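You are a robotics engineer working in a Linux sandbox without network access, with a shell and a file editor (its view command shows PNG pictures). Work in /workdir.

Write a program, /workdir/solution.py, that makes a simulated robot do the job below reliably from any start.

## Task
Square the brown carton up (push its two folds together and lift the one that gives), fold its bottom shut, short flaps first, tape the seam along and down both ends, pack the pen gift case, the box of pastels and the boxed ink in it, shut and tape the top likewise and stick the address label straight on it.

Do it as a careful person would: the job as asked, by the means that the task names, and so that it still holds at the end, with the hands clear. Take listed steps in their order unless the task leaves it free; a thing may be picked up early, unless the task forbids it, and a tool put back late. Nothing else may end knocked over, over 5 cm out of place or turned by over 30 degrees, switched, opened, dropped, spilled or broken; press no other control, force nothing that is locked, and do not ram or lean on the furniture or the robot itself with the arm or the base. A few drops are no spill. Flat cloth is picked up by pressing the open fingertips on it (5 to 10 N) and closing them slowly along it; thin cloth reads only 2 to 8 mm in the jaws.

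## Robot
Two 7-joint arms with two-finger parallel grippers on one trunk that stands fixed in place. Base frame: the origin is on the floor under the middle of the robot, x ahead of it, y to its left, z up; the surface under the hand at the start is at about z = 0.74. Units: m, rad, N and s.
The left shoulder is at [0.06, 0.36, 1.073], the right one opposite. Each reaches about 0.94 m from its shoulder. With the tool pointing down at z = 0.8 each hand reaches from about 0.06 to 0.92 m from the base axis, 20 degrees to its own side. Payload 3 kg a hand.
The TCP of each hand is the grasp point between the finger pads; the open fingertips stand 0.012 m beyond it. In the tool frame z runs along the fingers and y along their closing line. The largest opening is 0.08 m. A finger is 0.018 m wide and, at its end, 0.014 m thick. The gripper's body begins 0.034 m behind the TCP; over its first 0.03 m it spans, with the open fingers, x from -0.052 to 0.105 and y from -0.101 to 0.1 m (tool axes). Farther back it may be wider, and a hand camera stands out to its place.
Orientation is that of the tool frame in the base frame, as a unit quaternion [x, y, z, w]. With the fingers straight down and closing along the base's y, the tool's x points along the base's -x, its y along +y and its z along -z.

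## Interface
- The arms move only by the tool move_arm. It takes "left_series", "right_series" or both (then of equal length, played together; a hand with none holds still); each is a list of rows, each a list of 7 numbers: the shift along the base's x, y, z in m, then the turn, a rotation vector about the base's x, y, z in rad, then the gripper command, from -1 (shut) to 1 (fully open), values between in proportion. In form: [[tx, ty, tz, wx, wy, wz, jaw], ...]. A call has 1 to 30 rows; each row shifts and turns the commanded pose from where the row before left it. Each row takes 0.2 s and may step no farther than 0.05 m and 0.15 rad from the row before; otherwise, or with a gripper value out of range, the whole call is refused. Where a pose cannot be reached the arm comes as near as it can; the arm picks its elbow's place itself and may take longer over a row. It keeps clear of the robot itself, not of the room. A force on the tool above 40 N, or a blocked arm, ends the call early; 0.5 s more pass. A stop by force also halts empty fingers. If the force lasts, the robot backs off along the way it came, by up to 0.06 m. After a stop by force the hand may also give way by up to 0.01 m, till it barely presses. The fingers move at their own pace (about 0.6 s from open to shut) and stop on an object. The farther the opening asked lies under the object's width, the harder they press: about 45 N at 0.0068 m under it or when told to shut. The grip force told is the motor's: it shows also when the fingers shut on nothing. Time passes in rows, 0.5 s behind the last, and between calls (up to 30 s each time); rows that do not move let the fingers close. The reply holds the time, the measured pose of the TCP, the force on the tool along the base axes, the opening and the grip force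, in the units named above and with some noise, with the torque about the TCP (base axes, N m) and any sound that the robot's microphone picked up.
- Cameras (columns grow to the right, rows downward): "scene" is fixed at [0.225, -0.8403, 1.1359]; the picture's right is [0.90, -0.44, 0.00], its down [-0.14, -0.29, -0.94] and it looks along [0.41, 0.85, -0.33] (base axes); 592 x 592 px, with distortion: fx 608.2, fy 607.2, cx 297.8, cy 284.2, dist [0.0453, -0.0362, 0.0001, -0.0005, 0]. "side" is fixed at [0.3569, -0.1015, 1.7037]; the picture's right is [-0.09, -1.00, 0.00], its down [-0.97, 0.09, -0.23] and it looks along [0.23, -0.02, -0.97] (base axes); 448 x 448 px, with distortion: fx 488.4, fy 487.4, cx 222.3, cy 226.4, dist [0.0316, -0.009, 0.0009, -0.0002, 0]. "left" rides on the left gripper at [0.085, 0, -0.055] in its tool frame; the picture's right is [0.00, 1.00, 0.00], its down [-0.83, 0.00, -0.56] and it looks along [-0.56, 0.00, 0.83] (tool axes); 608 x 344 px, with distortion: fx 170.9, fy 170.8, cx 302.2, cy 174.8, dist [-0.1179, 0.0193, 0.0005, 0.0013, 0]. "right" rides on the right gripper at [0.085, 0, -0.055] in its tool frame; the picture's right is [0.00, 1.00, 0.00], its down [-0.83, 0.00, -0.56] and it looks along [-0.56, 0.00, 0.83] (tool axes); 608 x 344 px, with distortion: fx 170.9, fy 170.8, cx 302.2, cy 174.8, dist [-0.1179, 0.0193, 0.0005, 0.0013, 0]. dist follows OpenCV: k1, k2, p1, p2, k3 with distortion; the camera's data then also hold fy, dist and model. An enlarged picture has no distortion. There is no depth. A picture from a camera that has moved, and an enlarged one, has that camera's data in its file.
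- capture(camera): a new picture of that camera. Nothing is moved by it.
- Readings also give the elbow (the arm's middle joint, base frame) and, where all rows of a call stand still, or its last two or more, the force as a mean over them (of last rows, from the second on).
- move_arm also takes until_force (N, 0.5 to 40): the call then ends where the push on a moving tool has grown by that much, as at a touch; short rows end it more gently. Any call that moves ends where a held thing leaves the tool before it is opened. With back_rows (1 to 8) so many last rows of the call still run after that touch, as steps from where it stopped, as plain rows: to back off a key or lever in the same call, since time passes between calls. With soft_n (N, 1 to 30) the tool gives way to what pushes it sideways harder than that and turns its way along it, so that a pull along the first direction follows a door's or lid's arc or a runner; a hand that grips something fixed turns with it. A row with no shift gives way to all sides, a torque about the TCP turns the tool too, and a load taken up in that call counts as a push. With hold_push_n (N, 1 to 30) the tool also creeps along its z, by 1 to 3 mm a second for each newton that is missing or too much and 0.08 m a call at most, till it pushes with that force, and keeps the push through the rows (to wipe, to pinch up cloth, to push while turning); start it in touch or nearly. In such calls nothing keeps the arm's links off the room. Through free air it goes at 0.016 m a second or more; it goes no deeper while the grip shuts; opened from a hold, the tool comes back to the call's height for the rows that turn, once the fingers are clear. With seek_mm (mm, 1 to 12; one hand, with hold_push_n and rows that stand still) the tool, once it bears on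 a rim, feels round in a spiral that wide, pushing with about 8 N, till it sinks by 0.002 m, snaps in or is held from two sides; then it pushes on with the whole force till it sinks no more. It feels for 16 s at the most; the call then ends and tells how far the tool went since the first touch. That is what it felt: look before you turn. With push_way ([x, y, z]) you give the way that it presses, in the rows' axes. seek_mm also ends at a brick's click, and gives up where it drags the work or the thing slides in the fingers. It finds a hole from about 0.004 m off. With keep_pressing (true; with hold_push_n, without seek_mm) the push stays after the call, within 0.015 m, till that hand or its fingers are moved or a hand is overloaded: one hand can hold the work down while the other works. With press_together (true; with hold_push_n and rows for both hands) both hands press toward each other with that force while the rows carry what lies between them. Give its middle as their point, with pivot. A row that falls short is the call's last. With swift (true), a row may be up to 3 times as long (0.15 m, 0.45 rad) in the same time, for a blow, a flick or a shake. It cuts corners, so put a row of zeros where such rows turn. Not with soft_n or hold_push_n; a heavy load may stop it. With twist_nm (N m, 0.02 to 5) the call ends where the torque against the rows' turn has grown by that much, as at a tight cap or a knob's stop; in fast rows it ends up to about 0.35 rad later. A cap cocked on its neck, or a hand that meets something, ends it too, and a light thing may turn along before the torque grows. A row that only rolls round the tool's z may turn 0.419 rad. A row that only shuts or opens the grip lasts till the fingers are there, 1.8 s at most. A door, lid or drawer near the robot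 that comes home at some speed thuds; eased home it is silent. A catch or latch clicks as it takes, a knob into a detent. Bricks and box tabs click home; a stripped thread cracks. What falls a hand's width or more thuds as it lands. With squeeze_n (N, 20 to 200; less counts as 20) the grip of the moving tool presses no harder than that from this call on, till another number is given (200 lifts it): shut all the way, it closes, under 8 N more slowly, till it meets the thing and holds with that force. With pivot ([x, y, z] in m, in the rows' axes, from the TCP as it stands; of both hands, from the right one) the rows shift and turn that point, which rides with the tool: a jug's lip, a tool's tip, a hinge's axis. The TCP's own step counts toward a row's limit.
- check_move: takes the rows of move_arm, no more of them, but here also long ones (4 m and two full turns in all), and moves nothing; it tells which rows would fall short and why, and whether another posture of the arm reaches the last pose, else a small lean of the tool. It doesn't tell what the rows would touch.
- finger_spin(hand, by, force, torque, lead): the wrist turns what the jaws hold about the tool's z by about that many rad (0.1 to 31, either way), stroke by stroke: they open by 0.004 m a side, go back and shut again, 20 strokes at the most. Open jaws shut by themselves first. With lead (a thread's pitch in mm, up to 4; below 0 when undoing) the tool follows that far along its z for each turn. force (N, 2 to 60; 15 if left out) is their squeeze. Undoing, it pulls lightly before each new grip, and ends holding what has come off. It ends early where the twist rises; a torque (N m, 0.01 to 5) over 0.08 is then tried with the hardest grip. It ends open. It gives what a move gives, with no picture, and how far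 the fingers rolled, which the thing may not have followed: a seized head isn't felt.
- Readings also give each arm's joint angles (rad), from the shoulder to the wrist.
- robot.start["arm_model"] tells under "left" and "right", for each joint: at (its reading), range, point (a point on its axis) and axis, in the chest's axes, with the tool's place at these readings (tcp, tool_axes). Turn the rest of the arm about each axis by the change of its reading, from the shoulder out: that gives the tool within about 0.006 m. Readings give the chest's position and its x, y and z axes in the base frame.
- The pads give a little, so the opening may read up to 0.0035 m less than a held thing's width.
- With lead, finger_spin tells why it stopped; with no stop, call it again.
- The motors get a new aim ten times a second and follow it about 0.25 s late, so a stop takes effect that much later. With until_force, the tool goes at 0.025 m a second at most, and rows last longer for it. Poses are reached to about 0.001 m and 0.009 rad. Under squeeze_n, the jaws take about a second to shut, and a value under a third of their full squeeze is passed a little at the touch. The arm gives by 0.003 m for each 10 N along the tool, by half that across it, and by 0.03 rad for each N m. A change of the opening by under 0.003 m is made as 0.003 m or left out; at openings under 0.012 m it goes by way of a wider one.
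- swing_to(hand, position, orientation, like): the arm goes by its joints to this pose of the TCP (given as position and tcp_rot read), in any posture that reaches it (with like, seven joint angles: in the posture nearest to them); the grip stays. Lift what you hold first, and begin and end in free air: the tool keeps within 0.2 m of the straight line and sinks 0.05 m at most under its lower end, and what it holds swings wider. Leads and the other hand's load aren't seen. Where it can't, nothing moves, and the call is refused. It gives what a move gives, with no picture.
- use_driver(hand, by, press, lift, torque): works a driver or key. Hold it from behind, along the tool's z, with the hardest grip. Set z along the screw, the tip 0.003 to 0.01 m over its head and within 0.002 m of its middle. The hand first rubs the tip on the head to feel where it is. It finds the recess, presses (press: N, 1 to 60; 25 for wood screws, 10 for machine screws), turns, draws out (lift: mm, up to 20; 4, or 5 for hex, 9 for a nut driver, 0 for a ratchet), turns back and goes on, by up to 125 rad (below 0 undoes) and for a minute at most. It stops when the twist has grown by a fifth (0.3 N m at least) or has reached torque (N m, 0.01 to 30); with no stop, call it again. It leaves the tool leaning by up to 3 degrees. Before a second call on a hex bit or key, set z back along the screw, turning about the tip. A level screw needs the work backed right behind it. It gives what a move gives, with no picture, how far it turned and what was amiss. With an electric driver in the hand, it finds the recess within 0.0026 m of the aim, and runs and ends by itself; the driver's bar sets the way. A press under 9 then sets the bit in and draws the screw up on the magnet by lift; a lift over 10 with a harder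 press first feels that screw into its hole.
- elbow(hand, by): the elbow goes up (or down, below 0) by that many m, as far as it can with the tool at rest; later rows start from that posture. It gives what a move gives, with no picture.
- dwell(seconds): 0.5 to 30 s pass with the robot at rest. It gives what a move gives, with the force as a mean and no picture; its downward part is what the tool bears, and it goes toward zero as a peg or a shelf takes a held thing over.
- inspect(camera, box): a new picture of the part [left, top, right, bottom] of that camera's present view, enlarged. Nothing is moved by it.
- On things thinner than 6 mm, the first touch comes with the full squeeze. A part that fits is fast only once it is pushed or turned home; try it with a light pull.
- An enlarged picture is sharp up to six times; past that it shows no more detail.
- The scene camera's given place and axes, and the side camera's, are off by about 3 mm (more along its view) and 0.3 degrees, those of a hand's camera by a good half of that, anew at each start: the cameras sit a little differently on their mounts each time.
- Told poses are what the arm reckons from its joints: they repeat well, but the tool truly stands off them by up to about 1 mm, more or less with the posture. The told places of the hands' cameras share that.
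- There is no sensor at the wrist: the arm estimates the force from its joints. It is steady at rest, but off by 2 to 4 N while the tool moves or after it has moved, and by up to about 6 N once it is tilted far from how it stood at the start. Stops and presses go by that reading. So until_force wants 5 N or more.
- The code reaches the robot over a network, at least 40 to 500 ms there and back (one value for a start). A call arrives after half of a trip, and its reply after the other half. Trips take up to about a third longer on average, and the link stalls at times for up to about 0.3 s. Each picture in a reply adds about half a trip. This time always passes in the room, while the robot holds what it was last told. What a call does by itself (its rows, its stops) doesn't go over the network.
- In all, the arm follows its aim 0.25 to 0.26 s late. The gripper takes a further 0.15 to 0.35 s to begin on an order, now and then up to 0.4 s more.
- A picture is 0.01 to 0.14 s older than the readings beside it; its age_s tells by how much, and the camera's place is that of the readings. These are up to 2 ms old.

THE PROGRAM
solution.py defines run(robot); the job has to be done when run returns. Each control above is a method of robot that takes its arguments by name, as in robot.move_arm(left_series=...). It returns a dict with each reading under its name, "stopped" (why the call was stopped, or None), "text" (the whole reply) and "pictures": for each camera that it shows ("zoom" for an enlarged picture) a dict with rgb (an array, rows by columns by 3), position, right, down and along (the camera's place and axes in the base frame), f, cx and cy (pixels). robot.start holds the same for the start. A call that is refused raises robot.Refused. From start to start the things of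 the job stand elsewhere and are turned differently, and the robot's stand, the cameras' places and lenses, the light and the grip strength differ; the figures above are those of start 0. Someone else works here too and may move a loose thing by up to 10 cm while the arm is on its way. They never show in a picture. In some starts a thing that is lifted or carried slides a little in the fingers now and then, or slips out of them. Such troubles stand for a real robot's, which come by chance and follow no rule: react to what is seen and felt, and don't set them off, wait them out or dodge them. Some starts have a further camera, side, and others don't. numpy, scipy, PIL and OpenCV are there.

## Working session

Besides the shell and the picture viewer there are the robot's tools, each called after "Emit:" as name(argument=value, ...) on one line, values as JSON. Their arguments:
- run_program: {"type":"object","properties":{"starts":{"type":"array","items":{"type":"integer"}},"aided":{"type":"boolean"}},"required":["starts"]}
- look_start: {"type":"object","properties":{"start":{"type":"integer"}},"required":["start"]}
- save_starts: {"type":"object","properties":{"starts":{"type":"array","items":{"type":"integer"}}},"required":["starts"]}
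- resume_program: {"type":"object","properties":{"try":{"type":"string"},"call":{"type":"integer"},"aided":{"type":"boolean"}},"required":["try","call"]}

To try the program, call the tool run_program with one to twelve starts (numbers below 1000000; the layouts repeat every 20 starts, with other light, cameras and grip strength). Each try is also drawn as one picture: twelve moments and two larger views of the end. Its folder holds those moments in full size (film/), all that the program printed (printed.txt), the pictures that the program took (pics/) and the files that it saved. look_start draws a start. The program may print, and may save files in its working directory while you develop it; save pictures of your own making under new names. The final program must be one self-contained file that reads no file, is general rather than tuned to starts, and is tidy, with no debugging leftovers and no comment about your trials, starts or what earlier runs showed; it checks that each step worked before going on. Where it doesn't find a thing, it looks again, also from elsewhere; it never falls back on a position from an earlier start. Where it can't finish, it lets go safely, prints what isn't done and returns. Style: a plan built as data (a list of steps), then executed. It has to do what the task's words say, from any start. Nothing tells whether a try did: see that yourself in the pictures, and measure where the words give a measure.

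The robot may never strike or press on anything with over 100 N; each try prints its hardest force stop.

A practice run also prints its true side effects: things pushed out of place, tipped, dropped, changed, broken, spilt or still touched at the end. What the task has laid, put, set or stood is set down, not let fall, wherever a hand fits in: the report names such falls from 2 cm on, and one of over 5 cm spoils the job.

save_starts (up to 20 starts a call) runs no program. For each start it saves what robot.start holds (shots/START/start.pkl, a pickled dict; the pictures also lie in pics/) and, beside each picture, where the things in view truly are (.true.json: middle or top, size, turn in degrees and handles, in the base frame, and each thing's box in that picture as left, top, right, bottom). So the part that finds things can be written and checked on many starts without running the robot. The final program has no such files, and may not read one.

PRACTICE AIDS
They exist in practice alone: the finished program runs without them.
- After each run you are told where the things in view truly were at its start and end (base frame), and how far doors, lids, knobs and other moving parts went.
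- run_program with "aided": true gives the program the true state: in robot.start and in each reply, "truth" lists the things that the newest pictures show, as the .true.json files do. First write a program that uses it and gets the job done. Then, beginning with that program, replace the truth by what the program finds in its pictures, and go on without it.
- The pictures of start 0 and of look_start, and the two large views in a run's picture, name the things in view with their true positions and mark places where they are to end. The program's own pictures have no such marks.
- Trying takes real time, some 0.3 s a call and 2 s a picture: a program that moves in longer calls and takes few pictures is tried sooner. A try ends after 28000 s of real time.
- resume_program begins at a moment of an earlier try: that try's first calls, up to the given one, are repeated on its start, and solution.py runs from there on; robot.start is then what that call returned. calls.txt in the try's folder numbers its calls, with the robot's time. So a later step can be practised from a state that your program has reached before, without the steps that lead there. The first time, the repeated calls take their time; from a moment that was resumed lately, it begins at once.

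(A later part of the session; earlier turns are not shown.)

```bash
cd /workdir && wc -l src/*.py && cat src/a_base.py src/b_vision.py src/c_motion.py
```

```text
  195 src/a_base.py
  160 src/b_vision.py
  165 src/c_motion.py
  194 src/d_find.py
  166 src/e_poses.py
  211 src/f_room.py
  478 src/g_job.py
 1569 total
"""Square up a flat carton, fold and tape its bottom, pack it, tape its top and label it.

The job is a list of steps (PLAN, at the end of this file). Each step looks with the hand
cameras, fits a model of the thing to its outline, moves, and checks what came of it.
Lengths are in metres and angles in degrees unless a name says otherwise.
"""
from collections import namedtuple
from itertools import permutations, product

import cv2
import numpy as np
from scipy.spatial.transform import Rotation

# ---------------------------------------------------------------- sizes

TABLE = 0.74                                # height of the table top
BOARD = 0.0032                              # thickness of the card
LENGTH, WIDTH, FLAP = 0.21, 0.14, 0.07      # of the carton, inside
HALF_L, HALF_W = LENGTH / 2 + BOARD, WIDTH / 2 + BOARD
LONG_HINGE, SHORT_HINGE = 0.048, 0.0445     # from the carton's middle to the flaps' creases
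SHUT_END, OPEN_END = LONG_HINGE + BOARD / 2, LONG_HINGE + FLAP
FLAT_HALF = (LENGTH + WIDTH) / 2
GOODS = {"pen case": (0.155, 0.042, 0.026), "pastels": (0.092, 0.052, 0.024), "ink": (0.048, 0.048, 0.052)}
FEEDER = (0.118, 0.12, 0.075)
LABEL = (0.114, 0.076)
LEAFLET = (0.193, 0.42, 0.265)              # it leans back from its foot
FLAT, CARTON, GUN = "flat carton", "carton", "tape gun"
HANDS = ("left", "right")
SHOULDER = {"left": np.array([0.06, 0.36, 1.073]), "right": np.array([0.06, -0.36, 1.073])}
X, Y, Z = np.eye(3)


class Trouble(Exception):
    """A step did not do what it should."""


# ---------------------------------------------------------------- geometry

Pose = namedtuple("Pose", "p R width", defaults=(None, None))  # of a hand; None keeps the value


def vec(*values):
    return np.array(values, float)


def cos(angle):
    return np.cos(np.radians(angle))


def sin(angle):
    return np.sin(np.radians(angle))


def bearing(way):
    return np.degrees(np.arctan2(way[1], way[0]))


def nearest(angle, reference, period=360):
    """The equivalent of an angle that lies nearest to the reference."""
    return angle + period * round((reference - angle) / period)


def turn(axis, angle):
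    return Rotation.from_rotvec(axis * np.radians(angle)).as_matrix()


def tool(fingers, camera):
    """The tool's axes from the way the fingers point and the side the camera is on."""
    return np.stack([camera, np.cross(fingers, camera), fingers], 1)


def down(camera_bearing):
    return tool(-Z, vec(cos(camera_bearing), sin(camera_bearing), 0))


def touching(point, R, offset, width=None):
    """The pose that brings a point of the hand (offset, tool axes) to a point in space."""
    return Pose(point - R @ vec(*offset), R, width)


def shifted(pose, shift):
    return pose._replace(p=pose.p + shift)


class Spot(namedtuple("Spot", "x y yaw")):
    """A frame on the table top. Things and hand poses are described in such frames."""

    @property
    def R(self):
        return turn(Z, self.yaw)

    def world(self, points):
        return np.asarray(points) @ self.R.T + (self.x, self.y, TABLE)

    def local(self, points):
        return (np.asarray(points) - (self.x, self.y, TABLE)) @ self.R

    def pose(self, pose):
        return Pose(self.world(pose.p), None if pose.R is None else self.R @ pose.R, pose.width)

    def inside(self, pose):
        return Pose(self.local(pose.p), self.R.T @ pose.R, pose.width)

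    def moved(self, along=0.0, across=0.0, yaw=0.0):
        return Spot(*self.world([along, across, 0])[:2], self.yaw + yaw)

    def toward(self, other, share):
        return Spot(*(np.array(self) + share * (np.array(other) - np.array(self))))

    def distance(self, other):
        return np.hypot(self.x - other.x, self.y - other.y)


def quad(corner, side_a, side_b):
    return np.array([corner, corner + side_a, corner + side_a + side_b, corner + side_b])


def block(low, high):
    """The faces of a box with these opposite corners."""
    low, sides = vec(*low), np.diag(vec(*high) - vec(*low))
    return np.array([quad(low + far * sides[i], sides[i - 1], sides[i - 2]) for i in range(3) for far in (0, 1)])


def standing(size):
    return block((-size[0] / 2, -size[1] / 2, 0), (size[0] / 2, size[1] / 2, size[2]))


def disc(middle, radius):
    rim = [vec(*middle) + radius * vec(cos(a), sin(a), 0) for a in np.arange(0, 361, 22.5)]
    return np.array([[vec(*middle), *rim[i:i + 3]] for i in range(0, 16, 2)])


def carton_faces(upper, lower, skew=90):
    """The carton's outer faces about its middle, length along x.

    upper and lower give the flaps' angles (0 open, 90 shut) on the walls at -y, +y, -x and +x.
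    """
    across, outward = vec(cos(skew), sin(skew), 0), vec(sin(skew), -cos(skew), 0)
    walls = [(-WIDTH / 2 * across, -Y, X * LENGTH, LONG_HINGE), (WIDTH / 2 * across, Y, X * LENGTH, LONG_HINGE),
             (-LENGTH / 2 * X, -outward, across * WIDTH, SHORT_HINGE), (LENGTH / 2 * X, outward, across * WIDTH, SHORT_HINGE)]
    faces = []
    for (middle, out, side, hinge), *angles in zip(walls, upper, lower):
        whole = side * (1 + 2 * BOARD / np.linalg.norm(side))
        faces.append(quad(middle + BOARD * out - whole / 2 - LONG_HINGE * Z, whole, 2 * LONG_HINGE * Z))
        for end, angle in zip((Z, -Z), angles):
            crease = middle + hinge * end + BOARD / 2 * (out + cos(angle) * out + sin(angle) * end)
            faces.append(quad(crease - side / 2, side, FLAP * (cos(angle) * end - sin(angle) * out)))
    return np.array(faces)


def depth(faces):
    return -faces[..., 2].min()


def resting(faces):
    return faces + depth(faces) * Z


OPEN, SHUT = (0, 0, 0, 0), (90, 90, 90, 90)
SPLAYED, FOLDED, AJAR = -80, 87, 45         # flaps bent out, short ones bent in, long ones bent in
FLAT_FACES = block((-FLAT_HALF - 0.001, -OPEN_END, 0.001), (FLAT_HALF + 0.001, OPEN_END, 0.008))


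class Shape(namedtuple("Shape", "attitude upper lower skew", defaults=(90,))):
    """How the carton stands (a rotation vector), the angles of its flaps and the angle between its walls."""

    def centred(self, skew=90):
        return carton_faces(self.upper, self.lower, skew) @ Rotation.from_rotvec(self.attitude, degrees=True).as_matrix().T

    def faces(self, skew=90):
        return resting(self.centred(skew))

    @property
    def middle(self):
        return depth(self.centred())

    def flaps(self, long, short):
        return self._replace(upper=(long, long, short, short))


LYING = Shape((90, 0, 0), OPEN, OPEN)
BOTTOM_UP = Shape((0, 0, 0), OPEN, OPEN)
ON_END = Shape((0, 90, 0), SHUT, OPEN)
UPRIGHT = Shape((0, 0, 0), OPEN, SHUT)
SEALED = Shape((0, 0, 0), SHUT, SHUT)

# The tape gun, in a frame on its handle: x toward the roller, y toward the blade.
GUN_HEIGHT = 0.029                          # of the handle's axis when the gun lies on the table
GUN_ROLLER = vec(0.234, -0.039, 0)
GUN_GRIP = Pose(vec(0.06, 0, 0), tool(-Z, -X))
GUN_HANDLE = ((-0.056, -0.011, 0.017), (0.071, 0.011, 0.044))
GUN_HUB = vec(0.1305, 0.026, 0.0535)
GUN_BLUE = np.concatenate([block(*GUN_HANDLE), disc(GUN_HUB, 0.037)])
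GUN_BALLS = np.array([*[(x, 0, 0, 0.018) for x in np.linspace(-0.042, 0.07, 5)], (0.13, 0.026, 0, 0.056),
                      (0.19, -0.005, 0, 0.028), (0.234, -0.039, 0.012, 0.015), (0.234, -0.039, -0.012, 0.015)])


# ---------------------------------------------------------------- vision

# Colours are log(R/G), log(G/B) and log(brightness), less those of the table.
# Each thing has a test for its pixels and a direction in which it stands out at its outline.
Colour = namedtuple("Colour", "test contrast")
BROWN = Colour(lambda r, b, v: (r > 0.22) & (r < 0.58) & (b > 0.05) & (b < 0.6), vec(1, 0.5, 0))
ORANGE = Colour(lambda r, b, v: (r > 0.52) & (b > 0.42), vec(0.5, 0.5, 0))
GREEN = Colour(lambda r, b, v: (r < -0.17) & (b > -0.1) & (v < -0.15), vec(-0.5, 0.1, -0.3))
BLUE = Colour(lambda r, b, v: (b + r < -0.36) & (b < -0.22), vec(-0.4, -0.8, -0.1))
PAPER = Colour(lambda r, b, v: (abs(r - 0.14) < 0.09) & (abs(b + 0.05) < 0.13) & (v > -0.05), vec(0.6, 0, 0.3))
TABLE_GREEN = Colour(lambda r, b, v: (0.4 * b - 0.6 * r > -0.05) & (abs(r) < 0.17), vec(-1.8, 1.2, 0))
GOODS_COLOUR = {"pen case": GREEN, "pastels": ORANGE, "ink": BLUE}


def sample(image, pixels):
    """An image's values at these (column, row) places; 0 outside it."""
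    flat = pixels.reshape(len(pixels), -1, 2).astype("f4")
    values = cv2.remap(image, flat, None, cv2.INTER_LINEAR)
    return values.reshape(pixels.shape[:-1] + image.shape[2:])


class View:
    """A picture with its lens distortion taken out, as colours relative to the table's."""
    F, SIZE = 200.0, (700, 460)

    def __init__(self, picture, table_colour=None, hidden=()):
        self.position = vec(*picture["position"])
        self.axes = np.array([picture["right"], picture["down"], picture["along"]], float)
        self.centre = vec(*self.SIZE) / 2
        lens = np.array([[picture["f"], 0, picture["cx"] - 0.5], [0, picture.get("fy", picture["f"]), picture["cy"] - 0.5], [0, 0, 1]])
        plain = np.array([[self.F, 0, self.centre[0]], [0, self.F, self.centre[1]], [0, 0, 1]])
        maps = cv2.initUndistortRectifyMap(lens, vec(*picture.get("dist", [0] * 5)), None, plain, self.SIZE, cv2.CV_32FC2)[0]
        rgb = cv2.GaussianBlur(np.asarray(picture["rgb"], "f4"), (0, 0), 0.6) + 2
        logs = np.log(cv2.remap(rgb, maps, None, cv2.INTER_LINEAR, borderMode=cv2.BORDER_REPLICATE))
        colours = np.dstack([logs[..., 0] - logs[..., 1], logs[..., 1] - logs[..., 2], logs.mean(2)])
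        self.valid = cv2.erode(cv2.remap(np.ones(rgb.shape[:2], "u1"), maps, None, cv2.INTER_NEAREST), np.ones((5, 5)))
        for ball in hidden:
            depth = (ball[:3] - self.position) @ self.axes[2]
            if depth > ball[3]:
                middle = self.project(ball[:3]).clip(-9999, 9999)
                cv2.circle(self.valid, middle.astype(int), int(1.25 * self.F * ball[3] / depth), 0, -1)
        self.table_colour = self.find_table_colour(colours, table_colour)
        self.colours = (colours - self.table_colour).astype("f4")

    def find_table_colour(self, colours, known):
        """The first time it is the green that prevails in the middle of the table; later only its brightness changes."""
        if known is None:
            pixels = self.project(np.array(list(product(np.arange(0.4, 0.75, 0.005), np.arange(-0.58, 0.1, 0.005), [TABLE]))))
            seen = sample(colours.astype("f4"), pixels)[sample(self.valid, pixels) > 0]
            green = seen[:, :2] @ (-0.6, 0.4) - (seen[:, 2] < np.percentile(seen[:, 2], 15))
            return np.median(seen[green > np.percentile(green, 75)], axis=0)
        alike = (abs(colours - known) < (0.04, 0.04, 0.7)).all(2) & (self.valid > 0)
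        return np.r_[known[:2], np.median(colours[alike, 2])] if alike.sum() > 1500 else known

    def project(self, points):
        seen = (points - self.position) @ self.axes.T
        return self.centre + self.F * seen[..., :2] / np.maximum(seen[..., 2:], 0.01)

    def mask(self, colour):
        smooth = cv2.GaussianBlur(self.colours, (0, 0), 0.8)
        return (colour.test(*np.moveaxis(smooth, 2, 0)) & (self.valid > 0)).astype("f4")

    def silhouette(self, faces):
        image = np.zeros(self.valid.shape, "u1")
        for corners in self.project(faces):
            cv2.fillConvexPoly(image, np.round(16 * corners.clip(-9999, 9999)).astype("i4"), 1, shift=4)
        return image

    def outline_errors(self, faces_now, faces_nudged, colour, reach):
        """For points on the model's outline: how far the picture's edge lies outside it (pixels),
        how that changes with each nudge, how clear the edge is and how much outline the point stands for."""
        shares = np.linspace(0.06, 0.94, 10)[:, None]

        def along_edges(faces):
            corners = self.project(faces)[:, :, None]
            return (corners + shares * (np.roll(corners, -1, 1) - corners)).reshape(-1, len(shares), 2)

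        points = along_edges(faces_now)
        run = points[:, -1] - points[:, 0]
        length = np.linalg.norm(run, axis=1) + 1e-9
        normal = np.repeat(run[:, ::-1] * (1, -1) / length[:, None], len(shares), 0)
        points, length = points.reshape(-1, 2), np.repeat(length, len(shares))
        sides = sample(self.silhouette(faces_now), points[:, None] + normal[:, None] * vec(-2, 2)[:, None]).astype(int)
        normal *= (sides[:, :1] - sides[:, 1:])
        seen = sample(self.valid, points[:, None] + normal[:, None] * vec(-3, 3)[:, None]).min(1)
        keep = (sides[:, 0] != sides[:, 1]) & (seen > 0) & (length > 2)
        if keep.sum() < 8:
            return None
        points, normal = points[keep], normal[keep]
        offsets = np.arange(-reach - 1.5, reach + 1.6, 0.5)
        profile = sample((self.colours @ colour.contrast).astype("f4"), points[:, None] + normal[:, None] * offsets[:, None])
        drop, offsets = profile[:, :-4] - profile[:, 4:], offsets[2:-2]
        best = np.argmax((np.minimum(drop, 0.25) + 0.1 * drop) * np.exp(-0.4 * (offsets / reach) ** 2), 1)
        peak = np.maximum(drop, 1e-6) ** 2 * (abs(offsets - offsets[best, None]) < 1.6)
        slopes = [((along_edges(faces).reshape(-1, 2)[keep] - points) * normal).sum(1) for faces in faces_nudged]
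        clearness = np.clip(drop[np.arange(len(best)), best] / 0.1, 0, 1) ** 2
        return peak @ offsets / peak.sum(1), np.stack(slopes, 1), clearness, np.minimum(length[keep], 120) / 60


Fit = namedtuple("Fit", "spot extra score")


def fit(views, model, colour, spot, extra=(), reaches=(12, 8, 5, 3, 2, 2)):
    """Move a model (its faces, as a function of some angles) till its outline lies on the pictures' edges.

    The score is the share of the outline that found an edge.
    """
    values = vec(*spot, *extra)
    nudges = vec(0.001, 0.001, 0.5, *[1] * len(extra))
    start, score = values.copy(), 0.0

    def faces(numbers):
        return Spot(*numbers[:3]).world(model(*numbers[3:]))

    for reach in reaches:
        now, nudged = faces(values), [faces(values + nudge) for nudge in np.diag(nudges)]
        found = [view.outline_errors(now, nudged, colour, reach) for view in views]
        if not any(found):
            break
        error, slopes, clearness, share = (np.concatenate(part) for part in zip(*filter(None, found)))
        hold = np.diag([0.002] * 3 + [0.02] * len(extra))
        step = np.zeros(len(values))
        for scale in (reach, reach / 2, reach / 3):
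            weight = clearness * share / (1 + ((error - slopes @ step) / scale) ** 2) ** 2
            step = np.linalg.solve(slopes.T * weight @ slopes + hold, slopes.T * weight @ error - hold @ ((values - start) / nudges))
        values += step * nudges
        score = np.average(clearness * (abs(error - slopes @ step) < 1.6), weights=share)
    return Fit(Spot(*values[:3]), values[3:], score)


class TopView:
    """The views laid onto a level plane, as a map of the space before the robot."""
    CELL = 0.003
    XS, YS = np.arange(0.15, 1.1, CELL), np.arange(-0.95, 0.55, CELL)

    def __init__(self, views, height):
        grid = np.dstack([*np.meshgrid(self.XS, self.YS, indexing="ij"), np.full((len(self.XS), len(self.YS)), TABLE + height)])
        self.views, self.pixels = views, [view.project(grid) for view in views]
        slant = np.array([np.hypot(*np.moveaxis(grid - view.position, 2, 0)[:2]) for view in views])
        slant[np.array([sample(view.valid, pixels) for view, pixels in zip(views, self.pixels)]) == 0] = 9
        self.steepest = slant.argmin(0)

    def mask(self, colour, any_view=False):
        masks = np.array([sample(view.mask(colour), pixels) > 0.5 for view, pixels in zip(self.views, self.pixels)])
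        return (masks.any(0) if any_view else np.take_along_axis(masks, self.steepest[None], 0)[0]).astype("u1")

    def patches(self, colour, close=3, thin=2, any_view=False):
        """The (x, y) points of each patch of a colour, the largest first."""
        mask = cv2.morphologyEx(self.mask(colour, any_view), cv2.MORPH_CLOSE, np.ones((close, close)))
        count, labels, stats, _ = cv2.connectedComponentsWithStats(cv2.morphologyEx(mask, cv2.MORPH_OPEN, np.ones((thin, thin))))
        order = 1 + np.argsort(-stats[1:, cv2.CC_STAT_AREA])[:12]
        return [np.argwhere(labels == i) * self.CELL + (self.XS[0], self.YS[0]) for i in order]


def rectangle(points):
    """The smallest rectangle round the points: its spot (x along the longer side) and its sides."""
    middle, sides, yaw = cv2.minAreaRect(points.astype("f4"))
    return Spot(*middle, yaw if sides[0] >= sides[1] else yaw + 90), sorted(sides, reverse=True)


# ---------------------------------------------------------------- motion

BASE = Spot(0, 0, 0)
TRAVEL, LOW_TRAVEL = 0.34, 0.26             # heights of a hand on its way
SIDES = {"left": -1, "right": 1}
PARKED = {"left": Pose(vec(0.42, 0.25, TRAVEL), down(160), 0.08), "right": Pose(vec(0.42, -0.56, TRAVEL), down(200), 0.08)}
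MIDDLE_BEARING = {"left": 90, "right": 225}  # of the camera, in the wrist's range
POSTURES = {"down": {"left": (0.3, 0.1, 0.1, 2.0, 0, 1.0, 0), "right": (0, -0.1, 0.1, 2.2, 0, 1.0, 0.5)},
            "level": {"left": (0.69, 0.81, 0.1, 1.92, 2.27, 1.24, 0.27), "right": (-0.3, 0.4, -0.5, 2.2, 1.2, 1.7, 0.3)}}
HAND_BALLS = np.array([*[(0, y, -0.055, 0.021) for y in np.linspace(-0.083, 0.083, 8)],
                       *[(0, y, -0.088, 0.028) for y in np.linspace(-0.076, 0.076, 6)],
                       (-0.04, 0, -0.068, 0.02), (0.055, 0, -0.07, 0.02), (0.093, 0, -0.072, 0.023),
                       (0, 0, -0.145, 0.047), (0, 0, -0.19, 0.052), (0, 0, -0.23, 0.052)])


def hand_balls(pose):
    """The hand as balls: x, y, z and radius."""
    fingers = [(0, side * (pose.width / 2 + 0.8 * r), z, r) for side in (-1, 1) for z, r in ((0.004, 0.009), (-0.011, 0.011), (-0.027, 0.014))]
    balls = np.vstack([fingers, HAND_BALLS])
    return np.c_[balls[:, :3] @ pose.R.T + pose.p, balls[:, 3]]


def pair(pose_of, *case):
    """The poses of both hands, from a function of a hand's side."""
    return {hand: pose_of(side, *case) for hand, side in SIDES.items()}


def both(pose_of, *cases):
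    """The ways of both hands, through each of these cases."""
    return {hand: [pose_of(side, *case) for case in cases] for hand, side in SIDES.items()}


def rotation_between(start, end):
    return Rotation.from_matrix(end @ start.T).as_rotvec()


class Body:
    """The robot, moved by hand poses that are given in a frame on the table."""

    def __init__(self, robot):
        self.robot, self.readings = robot, robot.start
        self.aim = {hand: self.pose(hand) for hand in HANDS}
        self.posture = "down"
        self.heard = ""
        self.moves = 0

    def call(self, control, **arguments):
        reply = getattr(self.robot, control)(**arguments)
        self.heard += str(reply.get("heard") or "")
        if "left_position" in reply:
            self.readings = reply
            self.moves += 1
        return reply

    def pose(self, hand):
        R = Rotation.from_quat(self.readings[hand + "_tcp_rot"]).as_matrix()
        return Pose(vec(*self.readings[hand + "_position"]), R, self.opening(hand))

    def opening(self, hand):
        return float(self.readings[hand + "_opening"])

    def force(self, hand, frame=BASE):
        return vec(*self.readings[hand + "_contact_force"]) @ frame.R

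    def aimed(self, hand, frame=BASE):
        return frame.inside(self.aim[hand])

    def settle(self):
        """Take the poses that the hands have as their aims."""
        self.aim = {hand: self.pose(hand)._replace(width=aim.width) for hand, aim in self.aim.items()}

    def rows(self, ways, step, swing):
        """Cut the ways into rows of move_arm, each with the poses that it leads to."""
        now, rows = dict(self.aim), []
        for leg in range(max(map(len, ways.values()))):
            goals = {hand: Pose(*(old if new is None else new for old, new in zip(now[hand], way[min(leg, len(way) - 1)])))
                     for hand, way in ways.items()}
            changes = {hand: np.r_[goal.p - now[hand].p, rotation_between(now[hand].R, goal.R)] for hand, goal in goals.items()}
            count = int(max(max(np.linalg.norm(c[:3]) / step, np.degrees(np.linalg.norm(c[3:])) / swing) for c in changes.values()) + 0.999)
            for _ in range(max(count, 1)):
                row = {hand: change / max(count, 1) for hand, change in changes.items()}
                now = {**now, **{hand: Pose(now[hand].p + part[:3], Rotation.from_rotvec(part[3:]).as_matrix() @ now[hand].R, goals[hand].width)
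                                 for hand, part in row.items()}}
                rows.append(({hand: [*part.tolist(), min(float(now[hand].width) / 0.04 - 1, 1.0)] for hand, part in row.items()}, now))
        return rows

    def move(self, frame, step=0.03, swing=7, left=None, right=None, **options):
        """Move through one pose or a list of them. True if a touch that was asked for ended the move."""
        ways = {hand: [frame.pose(pose) for pose in (way if isinstance(way, list) else [way])]
                for hand, way in zip(HANDS, (left, right)) if way is not None}
        if not options:
            ways = {hand: ways.get(hand, [self.aim[hand]]) for hand in HANDS}
        rows = self.rows(ways, step, swing)
        for first in range(0, len(rows), 30):
            part = rows[first:first + 30]
            stopped = self.call("move_arm", **{hand + "_series": [row[hand] for row, _ in part] for hand in ways}, **options)["stopped"]
            self.aim = part[-1][1]
            if stopped:
                self.settle()
                if "as much as was asked" not in stopped:
                    raise Trouble(stopped)
                return True
        return False

    def shift(self, hand, by, step=0.03, **options):
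        return self.move(BASE, step, **{hand: shifted(self.aimed(hand), by)}, **options)

    def grip(self, hand, width, **options):
        """Open or shut the fingers; gives the opening."""
        self.move(BASE, **{hand: [self.aimed(hand)._replace(width=width)] * (7 if width == 0 else 4)}, **options)
        return self.opening(hand)

    def holds(self, hand):
        return self.aim[hand].width == 0 and self.opening(hand) > 0.012

    def lower(self, frame, step=0.008, **poses):
        """Go to poses that should be free."""
        if self.move(frame, step, **poses, until_force=10):
            raise Trouble("something is in the fingers' way")

    def wait(self, seconds):
        self.call("dwell", seconds=seconds)

    def rise(self, height=TRAVEL):
        self.settle()
        low = {hand: self.aimed(hand) for hand in HANDS if self.aimed(hand).p[2] < height - 0.02}
        if low:
            self.move(BASE, 0.04, **{hand: shifted(pose, (height - pose.p[2]) * Z) for hand, pose in low.items()})

    def travel(self, frame, height=TRAVEL, step=0.045, **goals):
        """Bring hands that point more or less down up, round by the way the wrists allow, and over their goals."""
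        self.rise(height)
        if self.posture != "down":
            self.swing("down", BASE, **{hand: Pose(self.aimed(hand).p - side * 0.04 * Y, down(180 + 40 * side), 0.08) for hand, side in SIDES.items()})
        starts, goals = {hand: self.aimed(hand) for hand in HANDS}, {hand: BASE.inside(frame.pose(goal)) for hand, goal in goals.items()}
        ends = {hand: np.r_[goals[hand].p[:2], max(height, goals[hand].p[2])] if hand in goals else starts[hand].p for hand in HANDS}
        closing = np.linalg.norm(ends["left"] - ends["right"]) < min(0.36, np.linalg.norm(starts["left"].p - starts["right"].p))
        crowded = np.linalg.norm(starts["left"].p - starts["right"].p) < 0.3
        ways = {}
        for hand, goal in goals.items():
            start = starts[hand]
            first, last = (nearest(bearing(pose.R[:, 0]), MIDDLE_BEARING[hand]) for pose in (start, goal))
            halfway = down((first + last) / 2) if abs(last - first) > 90 else Rotation.from_matrix([start.R, goal.R]).mean().as_matrix()
            shares = (0, 0, 1) if closing else (1, 1, 1) if crowded else (0.5, 1, 1)
            ways[hand] = [Pose(start.p + shares[0] * (ends[hand] - start.p), start.R, goal.width)] if crowded and not closing else []
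            ways[hand] += [Pose(start.p + share * (ends[hand] - start.p), R, goal.width) for share, R in zip(shares, (halfway, goal.R, goal.R))]
        self.move(BASE, step, 8.4, **ways)
        for hand in goals:
            if np.linalg.norm(self.pose(hand).p - self.aim[hand].p) > 0.015:
                raise Trouble(f"the {hand} hand can't get there")

    def travel_alone(self, frame, hand, goal, height=TRAVEL):
        """Bring one hand over its goal, and the other out of its way."""
        self.travel(BASE, height, **{**PARKED, hand: BASE.inside(frame.pose(goal))})

    def swing(self, posture, frame, **goals):
        """Change the arms' postures, in free air."""
        for hand, goal in goals.items():
            goal = frame.pose(goal)
            self.call("swing_to", hand=hand, position=goal.p.tolist(), orientation=Rotation.from_matrix(goal.R).as_quat().tolist(),
                      like=list(POSTURES[posture][hand]))
        self.posture = posture
        self.settle()
```

```bash
cd /workdir && cat src/d_find.py
```

```text
# ---------------------------------------------------------------- finding things

class Table(namedtuple("Table", "front left right")):
    """Where the table top's edges lie."""

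    def supports(self, point, inset=0.035):
        return self.front + inset < point[0] < self.front + 0.6 - inset and self.right + inset < point[1] < self.left - inset


Thing = namedtuple("Thing", "spot size", defaults=(None,))
Carton = namedtuple("Carton", "spot shape skew long")
CLEAR = 0.5                                 # a fit with a lower score has found nothing


def best_of(fits, score=lambda found: found.score):
    found = max(fits, key=score, default=None)
    return found if found and score(found) > CLEAR else None


def symmetry(thing):
    """The least turn that leaves a thing as it was."""
    return 360 if thing.size is None else 90 if thing.size[0] == thing.size[1] else 180


def area(patch):
    return len(patch) * TopView.CELL ** 2


def find_table(views):
    patches = TopView(views, 0).patches(TABLE_GREEN, close=5, thin=7)
    if not patches or area(patches[0]) < 0.1:
        return None
    points = np.vstack([patch for patch in patches if area(patch) > 0.2 * area(patches[0])])

    def extent(axis, least):
        values, counts = np.unique(points[:, axis].round(4), return_counts=True)
        return values[counts * TopView.CELL > least][[0, -1]]

    return Table(extent(0, 0.25)[0], *extent(1, 0.12)[::-1])


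def find_flat(views, table):
    """The flat carton; its x runs from the fold that the upper layer's slots are nearer to."""
    patches = [patch for patch in TopView(views, 0.008).patches(BROWN, close=5, thin=15) if area(patch) > 0.04 and table.supports(patch.mean(0), 0)]
    guesses = [Spot(*patch.mean(0), bearing(np.linalg.eigh(np.cov(patch.T))[1][:, 1])) for patch in patches]
    found = best_of(fit(views, lambda: FLAT_FACES, BROWN, guess.moved(yaw=yaw)) for guess in guesses for yaw in (-12, 0, 12))
    if found is None:
        return None

    def slot_darkness(spot):
        grid = np.array([[(x, y, 0.009) for y in (*np.linspace(-0.11, -0.06, 12), *np.linspace(0.06, 0.11, 12))] for x in np.arange(-0.05, -0.019, 0.001)])
        lines = [sample(view.colours[..., 2], view.project(spot.world(grid))).mean(1) for view in views]
        return sum(np.median(line) - line.min() for line in lines)

    return Thing(max(found.spot, found.spot.moved(yaw=180), key=slot_darkness))


def find_leaflet(views, table, flat):
    """The middle of the leaflet's foot; it leans back along its x."""
    top, middle = TopView(views, 0), (table.left + table.right) / 2
    green, edge = top.mask(TABLE_GREEN), []
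    for column in np.flatnonzero(abs(top.YS - middle) < 0.13):
        local = flat.local(np.c_[top.XS, np.full((len(top.XS), 2), top.YS[column])])
        free = (green[:, column] > 0) | ((abs(local[:, 0]) < FLAT_HALF + 0.012) & (abs(local[:, 1]) < OPEN_END + 0.012))
        covered = np.convolve(~free & (top.XS > table.front + 0.2), np.ones(25), "valid") > 23
        if covered.any():
            edge.append((top.XS[covered.argmax() + 1], top.YS[column] - middle))
    if len(edge) < 40:
        return None
    x, y = np.array(edge).T
    slope = np.median((x[25:] - x[:-25]) / (y[25:] - y[:-25]))
    return Spot(np.median(x - slope * y), middle, -np.degrees(np.arctan(slope)))


def label_faces(height):
    return quad(vec(-LABEL[0] / 2, -LABEL[1] / 2, height), LABEL[0] * X, LABEL[1] * Y)[None]


def find_label(views, height, where):
    """The label at this height, among the places that a test allows; its x points away from the robot."""
    patches = [patch for view in views for patch in TopView([view], height).patches(PAPER, thin=3)
               if np.allclose(rectangle(patch)[1], LABEL, atol=0.03) and where(patch.mean(0))]
    found = best_of(fit(views, lambda: label_faces(height), PAPER, rectangle(patch)[0], reaches=(6, 4, 3, 2)) for patch in patches)
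    return found and found.spot._replace(yaw=nearest(found.spot.yaw, 0, 180))


def filled(views, faces, colour):
    """The share of a model's picture that has the colour."""
    inside = [view.mask(colour)[(view.silhouette(faces) > 0) & (view.valid > 0)] for view in views]
    return np.concatenate(inside).mean() if sum(map(len, inside)) else 0.0


def find_good(views, name, where, base=0.0):
    """A good that stands at the height base, on whichever face."""
    colour, (length, width, height) = GOODS_COLOUR[name], GOODS[name]
    sizes = [(length, width, height)] + [(length, height, width)] * (width > height)
    candidates = []
    for patch in TopView(views, base + 0.7 * height).patches(colour, close=7, thin=3, any_view=True):
        if 0.25 < area(patch) / (length * width) < 4.5 and where(patch.mean(0)):
            guess = rectangle(patch)[0]
            for size, yaw in product(sizes, (0, 30, 60) if length == width else (0,)):
                faces = standing(size) + base * Z
                found = fit(views, lambda: faces, colour, guess.moved(yaw=yaw), reaches=(8, 6, 4, 3, 2))
                merit = found.score * min(1.0, filled(views, found.spot.world(faces), colour) / 0.5) - 0.1 * (size != sizes[0])
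                candidates.append((merit, Thing(found.spot, size)))
    found = best_of(candidates, lambda candidate: candidate[0])
    return found and found[1]


def find_gun(views, table):
    """The gun, lying on its side: a long blue handle with a round blue hub near one end."""
    patches = [patch for patch in TopView(views, 0.05).patches(BLUE, thin=3) if area(patch) > 0.001 and table.supports(patch.mean(0), 0)]
    guesses = []
    for handle, hub in product(patches, repeat=2):
        way = hub.mean(0) - handle.mean(0)
        if 0.08 < np.linalg.norm(way) < 0.16 and rectangle(hub)[1][1] > 0.055:
            spot = rectangle(handle)[0]
            guesses.append(Spot(*hub.mean(0), nearest(spot.yaw, bearing(way), 180)).moved(*-GUN_HUB[:2]))
    found = best_of(fit(views, lambda: GUN_BLUE, BLUE, guess, reaches=(8, 5, 3, 2, 2)) for guess in guesses)
    return found and Thing(found.spot)


def find_carton(views, shapes, near):
    """The squared carton, in the one of these shapes that fits best, with its skew and its long flaps' angles."""
    def fitted(shape, spot):
        def faces(skew, *long):
            return shape._replace(upper=(*long, *shape.upper[2:])).faces(skew)

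        found = fit(views, faces, BROWN, spot, (shape.skew, *shape.upper[:2]))
        return found.score, Carton(found.spot, shape, found.extra[0], found.extra[1:])

    def anywhere():
        for shape in shapes:
            for patch in TopView(views, shape.middle).patches(BROWN, close=7, thin=9)[:1]:
                yield from (fitted(shape, Spot(*patch.mean(0), near.yaw + yaw)) for yaw in range(-75, 91, 15))

    def score(candidate):
        return candidate[0]

    found = best_of((fitted(shape, near) for shape in shapes), score) or best_of(anywhere(), score)
    return found and found[1]


# Where the left hand stands to look: ahead of a spot, to the left of it, how it turns its camera
# to face the spot and how high. The right hand mirrors that.
WIDE = [(0, 0.25, 0, TRAVEL), (0.16, 0.27, 0, TRAVEL), (-0.06, 0.3, 25, 0.42)]
AROUND = [(-0.06, 0.16, 40, TRAVEL), (0.02, 0.22, 80, TRAVEL), (-0.13, 0.2, 30, 0.4)]
CLOSE = [(-0.1, 0, 0, LOW_TRAVEL), (-0.07, 0.09, 50, LOW_TRAVEL), (0, 0.13, 90, LOW_TRAVEL), (-0.14, 0.04, 10, TRAVEL)]
OPPOSITE = [(-0.05, 0.2, 0, TRAVEL), (0.05, 0.2, 180, TRAVEL)]


class Eyes:
    """The hands' cameras, and what has been learnt about them."""

    def __init__(self, body):
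        self.body = body
        self.table_colour = dict.fromkeys(HANDS)
        self.offset = {hand: np.zeros(3) for hand in HANDS}
        self.last = None

    def view(self, hand):
        hidden = np.vstack([hand_balls(self.body.pose(other)) for other in HANDS])
        view = View(self.body.call("capture", camera=hand)["pictures"][hand], self.table_colour[hand], hidden)
        view.position += self.body.pose(hand).R @ self.offset[hand]
        self.table_colour[hand] = view.table_colour
        return view

    def look(self, spot, station, hands=HANDS):
        """The views from a station, taken anew unless the hands are still there."""
        ahead, aside, turned, height = station
        if not (self.last and self.last[:3] == (self.body.moves, station, hands) and self.last[3].distance(spot) < 0.04):
            poses = {hand: Pose(vec(spot.x + ahead, spot.y - SIDES[hand] * aside, height), down(180 + SIDES[hand] * turned), 0.08) for hand in hands}
            self.body.travel(BASE, height, **{**PARKED, **poses})
            views = [self.view(hand) for hand in hands]
            self.last = (self.body.moves, station, hands, spot, views)
        return self.last[4]

    def search(self, what, finder, spot, stations, hands=HANDS):
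        """Look from one station after another till the finder has its thing."""
        for station in stations:
            found = finder(self.look(spot, station, hands))
            if found:
                return found
        raise Trouble(f"the {what} is not to be seen")

    def calibrate(self, flat):
        """A camera's offset shows with opposite signs when it sees the flat carton from opposite sides."""
        first, second = ([fit([view], lambda: FLAT_FACES, BROWN, flat) for view in self.look(flat, station)] for station in OPPOSITE)
        for hand, a, b in zip(HANDS, first, second):
            offset = (a.spot.world([0, 0, 0]) - b.spot.world([0, 0, 0])) / 2
            if min(a.score, b.score) > CLEAR and np.linalg.norm(offset) < 0.008:
                self.offset[hand] += offset @ self.body.pose(hand).R
```

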